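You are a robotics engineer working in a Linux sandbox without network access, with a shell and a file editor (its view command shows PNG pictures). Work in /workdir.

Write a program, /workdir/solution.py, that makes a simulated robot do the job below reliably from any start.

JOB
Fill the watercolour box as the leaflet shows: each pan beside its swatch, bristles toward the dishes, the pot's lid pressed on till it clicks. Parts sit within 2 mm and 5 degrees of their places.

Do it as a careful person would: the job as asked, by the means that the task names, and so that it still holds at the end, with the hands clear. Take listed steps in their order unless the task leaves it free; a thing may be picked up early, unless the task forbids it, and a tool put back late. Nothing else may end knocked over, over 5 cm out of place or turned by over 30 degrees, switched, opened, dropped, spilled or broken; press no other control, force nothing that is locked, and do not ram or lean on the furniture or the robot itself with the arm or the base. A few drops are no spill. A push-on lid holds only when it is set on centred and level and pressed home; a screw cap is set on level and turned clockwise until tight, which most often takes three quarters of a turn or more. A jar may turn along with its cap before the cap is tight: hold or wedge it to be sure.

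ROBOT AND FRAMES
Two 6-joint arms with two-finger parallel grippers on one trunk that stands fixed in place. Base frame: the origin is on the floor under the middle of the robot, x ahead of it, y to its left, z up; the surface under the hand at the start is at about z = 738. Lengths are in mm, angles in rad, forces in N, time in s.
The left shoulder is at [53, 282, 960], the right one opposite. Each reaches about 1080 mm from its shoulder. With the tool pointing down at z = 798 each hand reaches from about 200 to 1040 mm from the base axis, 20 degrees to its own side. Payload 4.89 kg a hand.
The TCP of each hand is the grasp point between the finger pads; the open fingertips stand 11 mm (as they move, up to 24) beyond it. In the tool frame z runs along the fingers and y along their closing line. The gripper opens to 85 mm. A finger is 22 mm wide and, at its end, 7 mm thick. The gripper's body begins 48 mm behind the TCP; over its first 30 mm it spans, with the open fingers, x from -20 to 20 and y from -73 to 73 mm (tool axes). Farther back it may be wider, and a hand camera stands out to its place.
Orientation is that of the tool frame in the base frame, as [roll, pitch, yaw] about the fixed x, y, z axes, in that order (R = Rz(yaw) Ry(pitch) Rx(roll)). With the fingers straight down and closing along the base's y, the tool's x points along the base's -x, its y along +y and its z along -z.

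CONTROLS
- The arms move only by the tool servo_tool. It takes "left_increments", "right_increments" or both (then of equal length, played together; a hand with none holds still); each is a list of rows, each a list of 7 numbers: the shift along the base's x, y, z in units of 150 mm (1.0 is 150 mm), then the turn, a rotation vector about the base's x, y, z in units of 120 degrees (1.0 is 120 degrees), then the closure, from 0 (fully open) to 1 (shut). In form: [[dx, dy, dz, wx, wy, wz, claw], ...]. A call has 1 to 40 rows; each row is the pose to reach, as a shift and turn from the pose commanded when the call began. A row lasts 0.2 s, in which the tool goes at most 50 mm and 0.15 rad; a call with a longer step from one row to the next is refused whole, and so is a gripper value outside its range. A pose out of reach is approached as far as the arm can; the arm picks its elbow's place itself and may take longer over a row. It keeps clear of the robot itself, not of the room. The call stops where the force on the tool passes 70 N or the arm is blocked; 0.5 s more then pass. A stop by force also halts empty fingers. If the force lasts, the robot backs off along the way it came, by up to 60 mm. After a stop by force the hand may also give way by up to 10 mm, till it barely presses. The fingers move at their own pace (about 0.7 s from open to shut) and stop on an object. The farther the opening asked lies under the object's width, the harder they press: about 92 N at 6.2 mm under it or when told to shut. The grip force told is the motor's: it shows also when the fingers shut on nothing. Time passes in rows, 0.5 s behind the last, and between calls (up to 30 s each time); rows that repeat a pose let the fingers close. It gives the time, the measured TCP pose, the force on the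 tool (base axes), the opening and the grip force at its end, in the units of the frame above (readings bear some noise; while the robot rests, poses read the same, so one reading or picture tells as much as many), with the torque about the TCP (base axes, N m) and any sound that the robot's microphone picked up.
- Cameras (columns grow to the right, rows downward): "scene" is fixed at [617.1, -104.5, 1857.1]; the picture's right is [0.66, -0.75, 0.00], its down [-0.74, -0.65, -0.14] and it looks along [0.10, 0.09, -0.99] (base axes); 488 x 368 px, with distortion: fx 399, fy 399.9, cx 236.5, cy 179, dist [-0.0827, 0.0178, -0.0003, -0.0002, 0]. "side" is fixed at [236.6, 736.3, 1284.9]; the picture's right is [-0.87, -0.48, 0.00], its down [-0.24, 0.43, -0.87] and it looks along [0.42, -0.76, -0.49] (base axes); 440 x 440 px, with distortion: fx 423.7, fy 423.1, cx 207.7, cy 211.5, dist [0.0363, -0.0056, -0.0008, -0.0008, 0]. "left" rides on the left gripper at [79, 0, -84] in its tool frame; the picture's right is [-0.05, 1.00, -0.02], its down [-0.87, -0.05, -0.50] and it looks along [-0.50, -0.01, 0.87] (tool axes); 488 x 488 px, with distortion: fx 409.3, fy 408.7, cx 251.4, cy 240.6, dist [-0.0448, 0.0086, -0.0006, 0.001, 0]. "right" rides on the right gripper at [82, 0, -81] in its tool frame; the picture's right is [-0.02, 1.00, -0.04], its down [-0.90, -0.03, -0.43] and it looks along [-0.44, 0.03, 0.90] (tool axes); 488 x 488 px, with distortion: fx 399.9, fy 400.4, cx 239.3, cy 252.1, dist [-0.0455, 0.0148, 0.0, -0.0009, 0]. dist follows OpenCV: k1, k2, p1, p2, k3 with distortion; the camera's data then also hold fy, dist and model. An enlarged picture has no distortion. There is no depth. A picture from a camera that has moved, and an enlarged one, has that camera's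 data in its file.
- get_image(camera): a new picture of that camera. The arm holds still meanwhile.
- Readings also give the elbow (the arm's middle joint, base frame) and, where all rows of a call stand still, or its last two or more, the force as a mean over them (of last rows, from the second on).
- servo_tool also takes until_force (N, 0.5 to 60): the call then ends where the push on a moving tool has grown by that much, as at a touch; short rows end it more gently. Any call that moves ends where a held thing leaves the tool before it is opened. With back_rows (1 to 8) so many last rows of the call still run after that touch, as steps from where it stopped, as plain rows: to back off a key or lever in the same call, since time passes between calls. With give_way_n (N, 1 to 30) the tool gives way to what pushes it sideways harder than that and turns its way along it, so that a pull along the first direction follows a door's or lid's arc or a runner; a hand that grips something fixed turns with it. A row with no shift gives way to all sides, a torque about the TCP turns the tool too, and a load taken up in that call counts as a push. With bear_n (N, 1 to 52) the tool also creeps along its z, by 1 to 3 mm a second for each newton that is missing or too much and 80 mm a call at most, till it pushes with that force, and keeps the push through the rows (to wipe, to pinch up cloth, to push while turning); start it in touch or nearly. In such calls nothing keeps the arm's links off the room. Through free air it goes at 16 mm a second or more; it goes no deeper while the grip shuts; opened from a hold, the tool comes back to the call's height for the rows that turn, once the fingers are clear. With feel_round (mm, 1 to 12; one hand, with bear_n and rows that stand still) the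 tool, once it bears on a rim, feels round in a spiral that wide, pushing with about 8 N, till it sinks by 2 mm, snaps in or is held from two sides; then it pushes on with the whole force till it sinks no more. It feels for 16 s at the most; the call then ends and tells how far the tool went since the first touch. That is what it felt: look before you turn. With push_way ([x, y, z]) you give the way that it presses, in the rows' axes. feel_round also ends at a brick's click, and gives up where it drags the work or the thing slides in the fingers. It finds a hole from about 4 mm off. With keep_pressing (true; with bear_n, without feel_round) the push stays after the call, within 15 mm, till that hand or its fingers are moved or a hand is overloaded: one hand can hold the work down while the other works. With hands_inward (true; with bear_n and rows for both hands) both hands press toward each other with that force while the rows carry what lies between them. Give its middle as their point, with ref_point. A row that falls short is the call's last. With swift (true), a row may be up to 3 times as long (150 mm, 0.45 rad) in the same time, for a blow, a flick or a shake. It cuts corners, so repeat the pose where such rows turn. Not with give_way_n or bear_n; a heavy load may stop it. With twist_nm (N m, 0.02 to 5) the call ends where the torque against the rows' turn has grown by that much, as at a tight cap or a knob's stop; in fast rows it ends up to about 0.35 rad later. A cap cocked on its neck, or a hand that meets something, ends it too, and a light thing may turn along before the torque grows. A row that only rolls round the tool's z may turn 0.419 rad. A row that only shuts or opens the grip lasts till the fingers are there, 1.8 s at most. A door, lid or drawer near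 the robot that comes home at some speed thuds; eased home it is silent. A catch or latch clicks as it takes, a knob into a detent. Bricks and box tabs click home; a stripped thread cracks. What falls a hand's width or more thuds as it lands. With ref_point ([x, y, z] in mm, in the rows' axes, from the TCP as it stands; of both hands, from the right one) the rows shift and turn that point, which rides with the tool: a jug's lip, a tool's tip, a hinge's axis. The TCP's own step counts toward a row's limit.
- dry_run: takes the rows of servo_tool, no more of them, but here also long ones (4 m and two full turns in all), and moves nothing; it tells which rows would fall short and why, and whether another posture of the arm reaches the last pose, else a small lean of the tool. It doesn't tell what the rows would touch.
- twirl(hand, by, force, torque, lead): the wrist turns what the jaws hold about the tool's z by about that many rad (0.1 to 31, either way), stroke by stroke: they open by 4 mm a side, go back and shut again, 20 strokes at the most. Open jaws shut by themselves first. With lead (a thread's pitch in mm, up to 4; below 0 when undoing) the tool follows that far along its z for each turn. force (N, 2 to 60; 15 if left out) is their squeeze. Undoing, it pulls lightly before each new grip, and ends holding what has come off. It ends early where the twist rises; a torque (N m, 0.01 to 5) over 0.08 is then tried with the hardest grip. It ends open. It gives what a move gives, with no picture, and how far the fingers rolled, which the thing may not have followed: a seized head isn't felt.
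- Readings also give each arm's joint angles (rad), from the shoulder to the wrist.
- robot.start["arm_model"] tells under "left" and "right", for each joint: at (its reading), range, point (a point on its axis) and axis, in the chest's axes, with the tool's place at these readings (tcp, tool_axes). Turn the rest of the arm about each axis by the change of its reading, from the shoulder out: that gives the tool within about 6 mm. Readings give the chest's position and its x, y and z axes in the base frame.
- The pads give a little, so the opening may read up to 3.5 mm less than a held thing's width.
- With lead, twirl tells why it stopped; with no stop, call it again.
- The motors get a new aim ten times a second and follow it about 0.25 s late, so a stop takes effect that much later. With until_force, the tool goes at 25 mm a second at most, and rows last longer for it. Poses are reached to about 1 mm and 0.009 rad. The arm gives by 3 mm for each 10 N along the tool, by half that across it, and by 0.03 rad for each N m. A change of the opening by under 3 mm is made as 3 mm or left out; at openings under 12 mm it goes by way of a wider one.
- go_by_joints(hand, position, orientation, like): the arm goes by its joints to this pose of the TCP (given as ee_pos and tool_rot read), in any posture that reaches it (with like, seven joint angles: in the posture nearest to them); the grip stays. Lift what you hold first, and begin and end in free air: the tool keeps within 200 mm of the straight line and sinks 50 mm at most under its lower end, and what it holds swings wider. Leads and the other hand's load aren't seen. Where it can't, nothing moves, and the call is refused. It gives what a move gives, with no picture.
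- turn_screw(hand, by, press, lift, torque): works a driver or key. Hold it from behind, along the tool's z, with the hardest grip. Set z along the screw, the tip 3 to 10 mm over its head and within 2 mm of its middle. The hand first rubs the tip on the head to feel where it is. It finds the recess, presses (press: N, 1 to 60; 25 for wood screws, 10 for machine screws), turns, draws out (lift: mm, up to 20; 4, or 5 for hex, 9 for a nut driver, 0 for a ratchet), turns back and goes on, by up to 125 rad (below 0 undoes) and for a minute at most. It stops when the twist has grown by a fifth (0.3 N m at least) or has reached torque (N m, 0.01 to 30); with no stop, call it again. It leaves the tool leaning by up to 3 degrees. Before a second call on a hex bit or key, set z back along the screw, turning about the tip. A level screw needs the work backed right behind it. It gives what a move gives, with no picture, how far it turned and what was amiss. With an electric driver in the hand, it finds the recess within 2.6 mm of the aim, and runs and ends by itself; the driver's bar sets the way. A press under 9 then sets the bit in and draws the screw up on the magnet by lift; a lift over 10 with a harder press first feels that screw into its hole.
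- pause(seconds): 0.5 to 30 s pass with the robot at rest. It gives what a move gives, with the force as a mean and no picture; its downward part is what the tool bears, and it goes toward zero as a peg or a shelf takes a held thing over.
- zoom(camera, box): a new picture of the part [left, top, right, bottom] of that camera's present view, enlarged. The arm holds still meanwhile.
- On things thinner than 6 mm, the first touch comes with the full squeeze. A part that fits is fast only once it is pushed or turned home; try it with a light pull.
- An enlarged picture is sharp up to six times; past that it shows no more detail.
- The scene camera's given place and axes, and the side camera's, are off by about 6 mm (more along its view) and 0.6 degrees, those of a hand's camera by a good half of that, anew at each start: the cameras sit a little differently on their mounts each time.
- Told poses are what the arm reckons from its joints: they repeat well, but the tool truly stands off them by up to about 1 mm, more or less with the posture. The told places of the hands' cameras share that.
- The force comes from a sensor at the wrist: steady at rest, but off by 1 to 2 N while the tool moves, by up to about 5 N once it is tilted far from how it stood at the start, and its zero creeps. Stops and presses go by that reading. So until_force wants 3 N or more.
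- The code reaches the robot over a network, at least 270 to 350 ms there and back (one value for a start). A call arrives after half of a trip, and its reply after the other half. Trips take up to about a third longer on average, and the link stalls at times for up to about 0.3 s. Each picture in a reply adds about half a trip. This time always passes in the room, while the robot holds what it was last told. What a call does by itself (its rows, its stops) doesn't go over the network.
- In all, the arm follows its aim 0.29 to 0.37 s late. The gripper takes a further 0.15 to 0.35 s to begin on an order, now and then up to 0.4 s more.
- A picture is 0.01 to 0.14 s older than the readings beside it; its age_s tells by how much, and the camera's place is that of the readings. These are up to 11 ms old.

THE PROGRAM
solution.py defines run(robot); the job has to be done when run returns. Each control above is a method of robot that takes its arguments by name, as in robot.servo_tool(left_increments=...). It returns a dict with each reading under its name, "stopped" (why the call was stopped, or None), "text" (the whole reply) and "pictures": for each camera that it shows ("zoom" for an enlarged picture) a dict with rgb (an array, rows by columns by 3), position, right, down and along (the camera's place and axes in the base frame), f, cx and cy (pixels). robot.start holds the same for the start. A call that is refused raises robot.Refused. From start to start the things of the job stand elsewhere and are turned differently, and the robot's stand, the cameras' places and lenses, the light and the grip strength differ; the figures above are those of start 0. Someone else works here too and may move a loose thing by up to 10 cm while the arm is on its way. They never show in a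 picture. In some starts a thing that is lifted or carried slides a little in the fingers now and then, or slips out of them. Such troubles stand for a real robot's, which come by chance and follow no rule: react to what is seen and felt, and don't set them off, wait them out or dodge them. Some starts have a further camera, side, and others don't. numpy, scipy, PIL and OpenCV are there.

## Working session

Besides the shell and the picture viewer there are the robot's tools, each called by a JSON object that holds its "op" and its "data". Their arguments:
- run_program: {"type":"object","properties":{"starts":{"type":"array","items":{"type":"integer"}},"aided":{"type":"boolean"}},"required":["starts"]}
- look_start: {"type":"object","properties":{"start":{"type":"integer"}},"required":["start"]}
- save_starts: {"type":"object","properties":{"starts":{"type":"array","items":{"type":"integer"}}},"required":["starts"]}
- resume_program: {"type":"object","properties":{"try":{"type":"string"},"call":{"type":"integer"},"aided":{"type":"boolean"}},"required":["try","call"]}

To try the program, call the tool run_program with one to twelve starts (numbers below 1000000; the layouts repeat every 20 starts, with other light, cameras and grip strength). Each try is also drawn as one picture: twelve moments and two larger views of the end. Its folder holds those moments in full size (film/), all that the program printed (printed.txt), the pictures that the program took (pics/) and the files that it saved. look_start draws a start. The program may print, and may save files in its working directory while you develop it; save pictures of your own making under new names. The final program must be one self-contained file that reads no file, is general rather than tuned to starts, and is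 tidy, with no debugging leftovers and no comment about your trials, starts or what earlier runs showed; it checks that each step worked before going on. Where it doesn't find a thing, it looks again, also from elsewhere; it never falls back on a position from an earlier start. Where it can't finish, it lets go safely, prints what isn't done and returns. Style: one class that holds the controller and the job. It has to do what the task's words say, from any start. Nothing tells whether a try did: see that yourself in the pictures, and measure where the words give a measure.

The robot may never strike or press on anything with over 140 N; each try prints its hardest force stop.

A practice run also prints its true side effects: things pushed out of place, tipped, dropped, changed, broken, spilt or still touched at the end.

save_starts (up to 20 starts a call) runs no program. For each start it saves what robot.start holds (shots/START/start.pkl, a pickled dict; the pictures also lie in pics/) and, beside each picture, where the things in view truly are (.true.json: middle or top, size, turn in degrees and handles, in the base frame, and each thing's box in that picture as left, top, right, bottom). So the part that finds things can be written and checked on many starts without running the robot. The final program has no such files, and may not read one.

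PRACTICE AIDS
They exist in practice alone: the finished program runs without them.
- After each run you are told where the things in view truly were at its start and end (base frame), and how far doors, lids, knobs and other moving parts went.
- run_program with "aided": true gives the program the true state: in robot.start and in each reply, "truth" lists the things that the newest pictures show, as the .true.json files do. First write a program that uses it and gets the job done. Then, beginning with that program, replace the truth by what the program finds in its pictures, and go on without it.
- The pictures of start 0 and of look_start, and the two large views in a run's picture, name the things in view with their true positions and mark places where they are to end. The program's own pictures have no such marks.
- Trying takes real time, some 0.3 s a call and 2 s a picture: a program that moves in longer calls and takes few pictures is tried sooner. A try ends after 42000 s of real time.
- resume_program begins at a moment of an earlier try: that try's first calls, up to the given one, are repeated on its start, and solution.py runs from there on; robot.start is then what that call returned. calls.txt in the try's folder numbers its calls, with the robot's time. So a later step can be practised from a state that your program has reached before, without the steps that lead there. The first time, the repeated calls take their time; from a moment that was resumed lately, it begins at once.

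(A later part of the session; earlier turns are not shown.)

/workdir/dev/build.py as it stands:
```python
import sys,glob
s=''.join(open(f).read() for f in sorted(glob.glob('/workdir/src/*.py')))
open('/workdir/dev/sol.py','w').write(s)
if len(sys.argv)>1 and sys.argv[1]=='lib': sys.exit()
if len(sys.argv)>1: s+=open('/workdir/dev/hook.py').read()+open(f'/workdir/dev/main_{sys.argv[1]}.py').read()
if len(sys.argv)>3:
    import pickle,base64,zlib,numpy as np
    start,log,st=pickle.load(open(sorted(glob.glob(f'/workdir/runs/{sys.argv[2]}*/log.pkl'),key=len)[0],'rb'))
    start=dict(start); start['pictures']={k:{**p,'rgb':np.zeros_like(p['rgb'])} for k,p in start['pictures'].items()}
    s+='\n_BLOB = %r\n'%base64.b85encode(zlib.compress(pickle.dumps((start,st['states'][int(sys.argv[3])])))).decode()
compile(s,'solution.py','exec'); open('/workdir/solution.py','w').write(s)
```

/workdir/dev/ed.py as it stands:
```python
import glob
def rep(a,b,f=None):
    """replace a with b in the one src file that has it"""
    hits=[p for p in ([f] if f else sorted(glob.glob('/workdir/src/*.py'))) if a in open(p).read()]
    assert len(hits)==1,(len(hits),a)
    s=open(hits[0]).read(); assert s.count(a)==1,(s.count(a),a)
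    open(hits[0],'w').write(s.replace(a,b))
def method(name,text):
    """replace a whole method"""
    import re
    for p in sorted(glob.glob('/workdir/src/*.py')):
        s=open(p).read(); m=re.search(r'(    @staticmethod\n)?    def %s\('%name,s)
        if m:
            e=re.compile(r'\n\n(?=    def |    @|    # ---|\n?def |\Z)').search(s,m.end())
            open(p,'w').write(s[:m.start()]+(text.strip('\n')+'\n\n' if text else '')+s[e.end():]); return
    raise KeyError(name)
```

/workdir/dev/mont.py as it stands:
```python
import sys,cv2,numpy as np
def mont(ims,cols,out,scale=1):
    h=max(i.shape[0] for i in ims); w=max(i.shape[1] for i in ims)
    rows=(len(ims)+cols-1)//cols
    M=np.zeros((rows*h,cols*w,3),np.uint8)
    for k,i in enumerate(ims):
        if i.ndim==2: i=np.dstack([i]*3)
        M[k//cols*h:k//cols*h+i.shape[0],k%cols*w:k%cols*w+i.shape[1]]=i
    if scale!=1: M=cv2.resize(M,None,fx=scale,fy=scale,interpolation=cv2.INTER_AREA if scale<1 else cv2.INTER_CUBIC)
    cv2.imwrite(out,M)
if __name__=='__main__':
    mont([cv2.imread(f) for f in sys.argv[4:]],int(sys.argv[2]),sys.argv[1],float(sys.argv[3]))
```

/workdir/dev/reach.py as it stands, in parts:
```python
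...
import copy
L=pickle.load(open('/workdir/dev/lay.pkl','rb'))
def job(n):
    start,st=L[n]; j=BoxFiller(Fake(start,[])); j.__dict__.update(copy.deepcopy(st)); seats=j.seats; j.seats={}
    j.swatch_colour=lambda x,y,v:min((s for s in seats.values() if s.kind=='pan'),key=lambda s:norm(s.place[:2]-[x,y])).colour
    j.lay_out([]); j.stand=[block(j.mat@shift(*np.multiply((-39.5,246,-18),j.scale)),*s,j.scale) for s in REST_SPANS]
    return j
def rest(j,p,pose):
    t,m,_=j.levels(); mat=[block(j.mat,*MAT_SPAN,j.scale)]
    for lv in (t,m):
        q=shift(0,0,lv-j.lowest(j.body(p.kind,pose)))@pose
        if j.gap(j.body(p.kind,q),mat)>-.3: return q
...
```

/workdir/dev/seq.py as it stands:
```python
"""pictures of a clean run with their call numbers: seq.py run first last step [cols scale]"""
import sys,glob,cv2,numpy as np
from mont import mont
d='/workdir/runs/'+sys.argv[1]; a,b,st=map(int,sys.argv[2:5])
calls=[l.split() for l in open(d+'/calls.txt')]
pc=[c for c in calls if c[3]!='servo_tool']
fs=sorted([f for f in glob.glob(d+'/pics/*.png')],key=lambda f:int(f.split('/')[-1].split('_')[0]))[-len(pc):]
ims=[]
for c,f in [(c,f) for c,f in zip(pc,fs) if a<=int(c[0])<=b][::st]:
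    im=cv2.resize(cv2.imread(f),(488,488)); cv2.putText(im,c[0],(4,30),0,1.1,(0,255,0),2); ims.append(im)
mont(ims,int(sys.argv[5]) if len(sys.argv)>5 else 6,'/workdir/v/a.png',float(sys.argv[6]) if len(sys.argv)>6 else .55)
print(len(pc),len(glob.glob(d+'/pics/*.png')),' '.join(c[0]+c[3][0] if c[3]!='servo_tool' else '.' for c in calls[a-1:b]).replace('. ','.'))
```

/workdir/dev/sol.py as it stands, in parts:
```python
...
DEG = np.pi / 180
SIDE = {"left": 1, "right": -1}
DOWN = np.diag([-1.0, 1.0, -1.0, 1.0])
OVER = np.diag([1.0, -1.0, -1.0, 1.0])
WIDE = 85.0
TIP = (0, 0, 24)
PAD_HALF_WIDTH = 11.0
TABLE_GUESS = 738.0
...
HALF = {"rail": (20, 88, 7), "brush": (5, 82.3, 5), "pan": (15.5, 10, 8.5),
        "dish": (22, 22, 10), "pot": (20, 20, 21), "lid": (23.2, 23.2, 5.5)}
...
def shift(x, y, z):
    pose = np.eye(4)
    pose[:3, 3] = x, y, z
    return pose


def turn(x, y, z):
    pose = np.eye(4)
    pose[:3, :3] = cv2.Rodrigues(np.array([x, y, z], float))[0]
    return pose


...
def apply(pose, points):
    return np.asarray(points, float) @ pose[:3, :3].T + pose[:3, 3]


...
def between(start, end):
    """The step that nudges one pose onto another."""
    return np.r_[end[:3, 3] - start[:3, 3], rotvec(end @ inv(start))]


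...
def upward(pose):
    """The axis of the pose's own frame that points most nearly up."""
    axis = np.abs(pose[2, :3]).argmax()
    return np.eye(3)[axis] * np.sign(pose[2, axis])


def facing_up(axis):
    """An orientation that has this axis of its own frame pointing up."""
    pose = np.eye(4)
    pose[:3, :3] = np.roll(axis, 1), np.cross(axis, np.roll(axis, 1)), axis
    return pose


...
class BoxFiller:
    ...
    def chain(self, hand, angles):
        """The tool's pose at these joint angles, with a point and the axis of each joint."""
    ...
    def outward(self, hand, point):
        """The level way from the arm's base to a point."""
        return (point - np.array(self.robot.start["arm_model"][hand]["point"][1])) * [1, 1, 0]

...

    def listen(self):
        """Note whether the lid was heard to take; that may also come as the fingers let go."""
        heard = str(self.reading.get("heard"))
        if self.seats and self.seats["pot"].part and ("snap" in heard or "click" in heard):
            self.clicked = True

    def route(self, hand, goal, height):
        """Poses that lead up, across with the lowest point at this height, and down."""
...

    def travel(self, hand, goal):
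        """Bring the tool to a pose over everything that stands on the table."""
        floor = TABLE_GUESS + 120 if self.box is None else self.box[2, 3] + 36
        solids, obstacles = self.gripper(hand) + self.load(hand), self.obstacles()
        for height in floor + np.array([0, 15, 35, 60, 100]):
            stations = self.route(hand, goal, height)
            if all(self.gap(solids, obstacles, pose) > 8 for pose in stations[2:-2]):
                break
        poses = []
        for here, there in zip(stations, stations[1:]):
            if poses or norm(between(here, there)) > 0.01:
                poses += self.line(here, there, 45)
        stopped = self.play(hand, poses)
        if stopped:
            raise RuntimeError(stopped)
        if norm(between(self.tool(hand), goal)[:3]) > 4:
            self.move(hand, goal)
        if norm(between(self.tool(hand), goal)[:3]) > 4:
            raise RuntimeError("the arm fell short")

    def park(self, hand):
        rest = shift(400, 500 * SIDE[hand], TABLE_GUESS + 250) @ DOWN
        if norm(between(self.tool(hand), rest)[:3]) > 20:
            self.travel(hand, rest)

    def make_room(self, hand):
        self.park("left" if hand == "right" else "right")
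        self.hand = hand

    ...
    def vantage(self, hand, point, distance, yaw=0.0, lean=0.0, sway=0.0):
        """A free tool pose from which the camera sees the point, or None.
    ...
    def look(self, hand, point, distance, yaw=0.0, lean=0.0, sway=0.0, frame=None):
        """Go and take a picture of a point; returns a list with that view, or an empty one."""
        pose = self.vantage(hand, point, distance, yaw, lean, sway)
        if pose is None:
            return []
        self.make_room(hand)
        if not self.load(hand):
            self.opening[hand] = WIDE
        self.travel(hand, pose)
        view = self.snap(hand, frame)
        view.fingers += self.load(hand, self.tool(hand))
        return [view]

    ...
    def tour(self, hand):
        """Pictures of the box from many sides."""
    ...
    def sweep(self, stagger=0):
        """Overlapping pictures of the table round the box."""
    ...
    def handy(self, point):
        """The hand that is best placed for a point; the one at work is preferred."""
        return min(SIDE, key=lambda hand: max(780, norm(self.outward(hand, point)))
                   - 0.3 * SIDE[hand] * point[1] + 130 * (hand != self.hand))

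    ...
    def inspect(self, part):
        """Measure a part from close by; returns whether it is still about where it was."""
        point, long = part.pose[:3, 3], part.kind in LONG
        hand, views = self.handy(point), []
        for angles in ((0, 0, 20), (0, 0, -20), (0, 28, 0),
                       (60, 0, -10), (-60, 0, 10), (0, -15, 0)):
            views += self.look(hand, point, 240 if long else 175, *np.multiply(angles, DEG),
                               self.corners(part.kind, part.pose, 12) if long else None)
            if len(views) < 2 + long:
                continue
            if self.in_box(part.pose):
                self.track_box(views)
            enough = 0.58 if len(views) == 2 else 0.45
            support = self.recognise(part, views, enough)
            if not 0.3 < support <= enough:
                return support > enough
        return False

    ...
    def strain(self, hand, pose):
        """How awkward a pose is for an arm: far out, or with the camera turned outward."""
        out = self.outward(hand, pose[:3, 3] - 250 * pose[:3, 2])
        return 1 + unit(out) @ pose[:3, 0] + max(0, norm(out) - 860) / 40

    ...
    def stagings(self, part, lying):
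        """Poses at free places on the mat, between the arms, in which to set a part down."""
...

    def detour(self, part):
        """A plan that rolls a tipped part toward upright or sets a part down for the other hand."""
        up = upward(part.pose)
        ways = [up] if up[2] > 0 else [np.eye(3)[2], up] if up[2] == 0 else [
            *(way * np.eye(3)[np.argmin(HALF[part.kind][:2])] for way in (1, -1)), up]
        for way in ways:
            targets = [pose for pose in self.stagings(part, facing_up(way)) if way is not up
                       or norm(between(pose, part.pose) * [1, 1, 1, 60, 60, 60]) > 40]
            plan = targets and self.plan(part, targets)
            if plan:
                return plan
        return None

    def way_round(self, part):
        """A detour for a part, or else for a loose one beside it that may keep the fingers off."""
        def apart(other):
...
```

```bash
cd /workdir/dev && cat > /tmp/e.py <<'EOF'
import sys; sys.path.insert(0,'/workdir/dev')
from ed import *
rep('''SIDE = {"left": 1, "right": -1}
''','''SIDE = {"left": 1, "right": -1}
OTHER = {"left": "right", "right": "left"}
''')
rep('''self.park("left" if hand == "right" else "right")''','self.park(OTHER[hand])')
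method('posture','''
    def posture(self, hand, pose, margin=0.22):
        """Joint angles for a pose, or None if the arm is not at ease there.

        The elbow has to be neither straight nor folded, and the wrist off the table and clear
        of the other arm."""
        model = self.robot.start["arm_model"][hand]
        angles = np.array(model["at"])
        low, high = np.transpose(model["range"])
        if norm(self.outward(OTHER[hand], apply(pose, WRIST))) < 290 + 200 * margin:
            return None
        for _ in range(25):
            tool, points, axes = self.chain(hand, angles)
            error = between(tool, pose) * [1, 1, 1, 300, 300, 300]
            if norm(error) < 0.3:
                fold = min(2.7 - angles[3], np.sin(angles[5]) - 0.45)
                easy = angles[3] > margin and fold > margin / 4
                return angles if easy and points[3:6, 2].min() > TABLE_GUESS + 125 else None
            rates = np.vstack([np.cross(axes, tool[:3, 3] - points).T, 300 * axes.T])
            step = np.linalg.solve(rates.T @ rates + 30 * np.eye(7), rates.T @ error)
            angles = angles + step * min(1, 0.6 / np.abs(step[:6]).max())
            angles[:6] = np.clip(angles[:6], low[:6], high[:6])
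            angles[6] = (angles[6] + np.pi) % (2 * np.pi) - np.pi
        return None
''')
rep('''TIP = (0, 0, 24)
''','''TIP, WRIST = (0, 0, 24), (0, 0, -250)
''')
rep('''self.outward(hand, pose[:3, 3] - 250 * pose[:3, 2])''','self.outward(hand, apply(pose, WRIST))')
method('detour','''
    def detour(self, part):
        """A plan that rolls a tipped part toward upright or sets a part down at a handier place."""
        up, plans = upward(part.pose), []
        ways = [up] if up[2] > 0 else [np.eye(3)[2], up] if up[2] == 0 else [
            *(way * np.eye(3)[np.argmin(HALF[part.kind][:2])] for way in (1, -1)), up]
        for way in ways:
            targets = [pose for pose in self.stagings(part, facing_up(way)) if way is not up
                       or norm(between(pose, part.pose) * [1, 1, 1, 60, 60, 60]) > 40]
            plan = targets and self.plan(part, targets)
            if plan:
                plan.cost += 12 * (way is up)
                plans.append(plan)
        return min(plans, default=None, key=lambda plan: plan.cost)
''')
EOF
python /tmp/e.py; awk 'length>100' ../src/*.py; cat > tipped.py <<'EOF'
"""tipped pans at the nearest/farthest places of each layout: chain of plans; also counts views"""
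from reach import *
def one(n):
    j=job(n); rng=np.random.default_rng(n); res=[]; t0=time.process_time()
    d=lambda p:min(norm(j.outward(h,p.pose[:3,3])) for h in SIDE)
    ps=sorted([p for p in j.parts if p.kind=='pan'],key=d); seat=j.seats['near pan 6']
    j.look=lambda hand,point,dist,yaw=0,lean=0,sway=0,frame=None:[] if j.vantage(hand,point,dist,yaw,lean,sway) is None else [1]
    views=[len(j.tour('left')),len(j.tour('right')),len(j.sweep())]
    fewest=9
    for p in sorted(j.parts,key=d)[:4]:
        for j.hand in SIDE:
            for dx in (0,-100):
                pt=p.pose[:3,3]+[dx,0,0]; fewest=min(fewest,sum(len(j.look(j.handy(pt),pt,175,*np.multiply(a,DEG))) for a in ((0,0,20),(0,0,-20),(0,28,0),(60,0,-10),(-60,0,10),(0,-15,0))))
    for p in ps[:1]*5+ps[1:2]+ps[-1:]*2:
        home=p.pose; up=np.array([[0,1,0],[0,-1,0],[0,1,0],[1,0,0],[0,0,-1.]][rng.integers(5)],float)
        p.pose=rest(j,p,shift(*home[:3,3])@turn(0,0,rng.uniform(0,6.3))@facing_up(up)); log=''
        for _ in range(6):
            if upward(p.pose)[2]>0 and j.plan(p,j.targets(seat)): log+='P'; break
            w=j.way_round(p)
            if not w or w.part is not p: log+='X' if not w else 'o'; break
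            log+=('m' if upward(w.target)@upward(p.pose)>.5 else 'r')+'%.0f'%w.cost; p.pose=w.target
        res.append(log); p.pose=home
    print(n,views,fewest,*res,'cpu %.0f'%(time.process_time()-t0),flush=True)
if __name__=='__main__':
    from multiprocessing import Pool
    Pool(2).map(one,sorted(L),1)
EOF
timeout 400 python tipped.py; timeout 170 python reach.py | tr '\n' ';'
```

```text
1 [9, 9, 38] 6 r1P r1P r1r2P r1r2P r1P r1r2P r1P r1P cpu 4
0 [9, 9, 38] 5 r1r1P r1P r1P r1P r1P r1P r1P r1r1P cpu 4
2 [9, 9, 38] 3 r1r1P r1P m13r1P r10P r2r1P r1P r3P r1P cpu 9
3 [9, 9, 38] 4 r1r2P r10P r1r2P r1P r1P m12r1P r1P m12r1P cpu 10
5 [9, 9, 38] 5 r1P r1r1P r1P r1P r1P r1P r1P r1r1P cpu 6
6 [9, 9, 38] 5 r1P r1P r1P r1P r1P r1P r3P r1P cpu 4
4 [9, 9, 38] 2 r1P r1r2P r1r1P r1P r1P r1r2P m12r1P m13r1P cpu 12
8 [9, 9, 38] 4 r1P r1P r1P r1P r1P r1P r3P r1P cpu 4
7 [9, 9, 38] 5 r1r1P r1P r1r1P r1P r1r1P r1P r1P r1P cpu 4
9 [9, 9, 38] 3 r1P r1r1P r1P r1P r1r1P r1r1P r1P r1P cpu 4
12 [9, 9, 38] 3 r1P r1P r1P r1P r1r1P r1P r1P r1r1P cpu 4
10 [9, 9, 38] 6 r1P r1r2P r1P m17r1P m16r1P r1P r4P r1r2P cpu 16
13 [9, 9, 38] 3 r3r1P r3r1P r1r1P m12r1P r1P r1P r1P r1r1P cpu 9
14 [9, 9, 38] 5 r1P r1r2P r1P r1r2P r1P r1P r9P r9P cpu 5
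15 [9, 9, 38] 5 r1r1P r1P r6P m13r1P r1r1P r1P r1P r1r1P cpu 9
16 [9, 9, 38] 6 r1P r1P r1P r1P r1P m12r1r2P r2P r1r1P cpu 8
17 [9, 9, 38] 5 r1P r1r1P m12r1P r1P r1r1P r1P r1P r1P cpu 4
19 [9, 9, 38] 5 r1P r1P r1r1P r1P r1r1P r1P r1P r1r1P cpu 5
18 [9, 9, 38] 4 r1r1P r1P r1P r1P r1P r1P r1P r1P cpu 10
0 26;2 20;1 21;3 31;4 27;6 21;5 22;7 25;9 24;8 29;12 20;13 22;10 29;14 31;15;  32;  15 rail [912. 238.  98.] d=867 d0 P ->861;17 23;16;  27;  16 rail [1069.  344.  163.] d=1000 d24 P ->950;18 26;19 22;
```

```bash
cd /workdir/dev
for r in 028_start310 025_start213; do tail -130 ../runs/$r/calls.txt | awk '{c=substr($4,1,1); printf "%s", (c=="s"?".":c)}'; echo; done; cat stat.py | head -20; python stat.py 017 026 2>&1 | tail -12; grep -h "seated.*brush" ../runs/017_*/trace.txt | awk '{print $4,$5,$7,$8,$9,$10}' | tr -d '[' | awk '{printf "%s%s(%s,%s) ", substr($1,1,1), substr($2,1,1), $3, $4}'
```

```text
g.g.g.g.g....g.....g.g.g.g.g....g.....g.g..g.g.g.....g....g.....g....g.........g.g.g.g.g.....g......g.g.....g.g.g.g.g.g.g.g.z.z.z.
z.g.g.g.g.g....g.....g.g..g.g.g....g.......g.g.g.g.g......g.g.g.g.g.g.g.g....g.......z.z.z.g.g.g....g.....g.g.....g.g.g.g.g.g.g.g.
"""offsets of parts measured by inspect in their seats"""
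import sys,re,glob,numpy as np
np.set_printoptions(suppress=True,precision=2,linewidth=150)
D={}
for f in [g for a in sys.argv[1:] for g in sorted(glob.glob(f'/workdir/runs/{a}*/trace.txt'))]:
    L=open(f).read().split('\n'); seat=None
    for i,l in enumerate(L):
        if '== advance' in l: seat=l.split('advance ')[1].split(' cpu')[0]; fresh=False
        if ' inspect True' in l: fresh=True
        if seat and f' {seat} [' in l and ' seated ' in l and fresh:
            fresh=False; v=np.array(l.split('[')[1].rstrip(']').split(),float); v[5]=(v[5]+90)%180-90
            k=[k for k in ('rail','brush','pan','dish','pot','lid') if k in seat][0]
            if np.abs(v[:3]).max()<5:
                D.setdefault(k,[]).append(v)
                if 'False' in l: print(f.split('/')[3],l.split()[0],seat,v)
for k,v in D.items(): v=np.array(v); print(k,len(v),'mean',v.mean(0),'sd',v.std(0),'max',np.abs(v).max(0)[:5])
017_start107 #173 near rail [ 0.6 -2.2  4.9  0.1  0.1  6.1]
rail 27 mean [ 0.13 -0.39 -0.1   0.01  0.11  0.19] sd [0.37 0.47 1.   0.09 0.22 1.16] max [0.7 2.2 4.9 0.2 1. ]
brush 26 mean [ 0.05 -0.23  0.34  0.01  0.   -0.03] sd [0.34 0.4  0.34 0.1  0.   0.15] max [0.7 1.  1.2 0.3 0. ]
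pan 156 mean [ 0.13  0.02 -0.11 -0.02  0.1   0.03] sd [0.44 0.46 0.3  0.29 0.42 0.32] max [1.1 1.1 1.2 1.3 1.4]
dish 26 mean [-0.02 -0.02 -0.06  0.   -0.65  6.97] sd [ 0.37  0.28  0.35  0.    0.94 41.91] max [0.7 0.7 0.9 0.  3.9]
pot 13 mean [ -0.25  -0.03  -0.6    0.    -0.65 -12.85] sd [ 0.33  0.21  0.45  0.    1.27 48.98] max [0.8 0.4 1.1 0.  5. ]
lid 25 mean [ 0.22  0.05 -0.45  0.   -0.78 22.54] sd [ 0.44  0.37  0.7   0.    0.46 19.62] max [1.  0.9 2.  0.  1.7]
Fn(23.3,-0.3) Fn(23.,-0.4) Tf(-0.1,-0.4) Tn(-0.1,-0.9) Tf(0.1,-0.3) Tn(0.3,-0.6) Fn(23.9,0.1) Fn(23.9,0.3) Tf(0.2,0.3) Tn(-0.1,-0.1) Tn(0.2,-0.4) Tf(0.3,0.) Fn(23.4,-0.3) Fn(23.3,-0.) Tf(-0.2,-0.) Tn(-0.6,-0.2) Tf(-0.3,0.1) Tn(0.6,-0.1) Fn(23.9,-0.8) Fn(23.6,-1.) Tf(0.1,-1.) Tn(0.2,-0.6) Tn(0.2,-0.4) Tf(0.1,-0.9) Fn(23.1,0.1) Fn(23.4,0.1) Tf(0.6,0.1) Tn(0.,-0.) Tn(0.2,-0.1) Tf(0.6,-0.4) Fn(23.6,0.1) Fn(23.5,0.) Tf(-0.4,0.) Tn(-0.3,-0.4) Tn(-0.3,-0.3) Tf(-0.5,0.1) Fn(22.1,0.) Fn(22.3,-0.2) Tf(-0.1,-0.2) Tn(0.,-0.6) Tn(0.1,-0.4) Tf(0.1,-0.1) Fn(23.4,-0.3) Fn(23.2,-0.8) Tf(-0.4,-0.8) Tn(-0.1,-0.6) Tn(0.4,-0.3) Tf(-0.2,-0.5) Fn(22.7,0.1) Fn(22.9,-0.) Tf(-0.1,-0.) Tn(-0.2,-0.7) Tf(0.5,-0.) Tn(0.7,-0.6) Fn(23.7,0.3) Fn(24.2,0.6) Tf(0.7,0.6) Tn(0.2,0.) Tn(0.3,-0.4) Tf(-0.5,0.1) Fn(22.6,-0.4) Fn(22.8,-0.5) Tf(0.6,-0.5) Tn(0.5,-0.4) Tf(-0.6,-0.6) Tn(0.4,-0.4) Fn(22.5,-0.4) Fn(22.2,0.1) Tf(-0.2,0.1) Tn(-0.,-0.2) Tn(-0.,0.) Tf(-0.5,-0.4) 
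```

```bash
cd /workdir && cat > /tmp/e.py <<'EOF'
import sys; sys.path.insert(0,'/workdir/dev')
from ed import *
method('listen','''
    def listen(self):
        """Note whether the lid was heard to take; that may also come as the fingers let go."""
        pot, heard = self.seats.get("pot"), str(self.reading.get("heard"))
        if pot and pot.part and ("snap" in heard or "click" in heard):
            self.clicked = True
''')
rep('def travel(self, hand, goal):','def travel(self, hand, goal, tolerance=4):')
rep('''goal)[:3]) > 4:
            raise''','''goal)[:3]) > tolerance:
            raise''')
rep('''        self.travel(hand, pose)
        view''','''        self.travel(hand, pose, tolerance=50)
        view''')
rep('''        for angles in ((0, 0, 20), (0, 0, -20), (0, 28, 0),
                       (60, 0, -10), (-60, 0, 10), (0, -15, 0)):''','''        for angles in ((0, 0, 20), (0, 0, -20), (0, 28, 0), (60, 0, -10), (-60, 0, 10),
                       (0, -18, 14), (0, -18, -14)):''')
EOF
python /tmp/e.py; awk 'length>100' src/*.py; python dev/build.py full && python dev/mock.py 016_start2 016_start34
```

```text
016_start2 #357 t=916 PRINT The box is filled. cpu 7 calls 357 t 916.0
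016_start34 #368 t=955 PRINT The box is filled. cpu 9 calls 368 t 954.8000000000019
```

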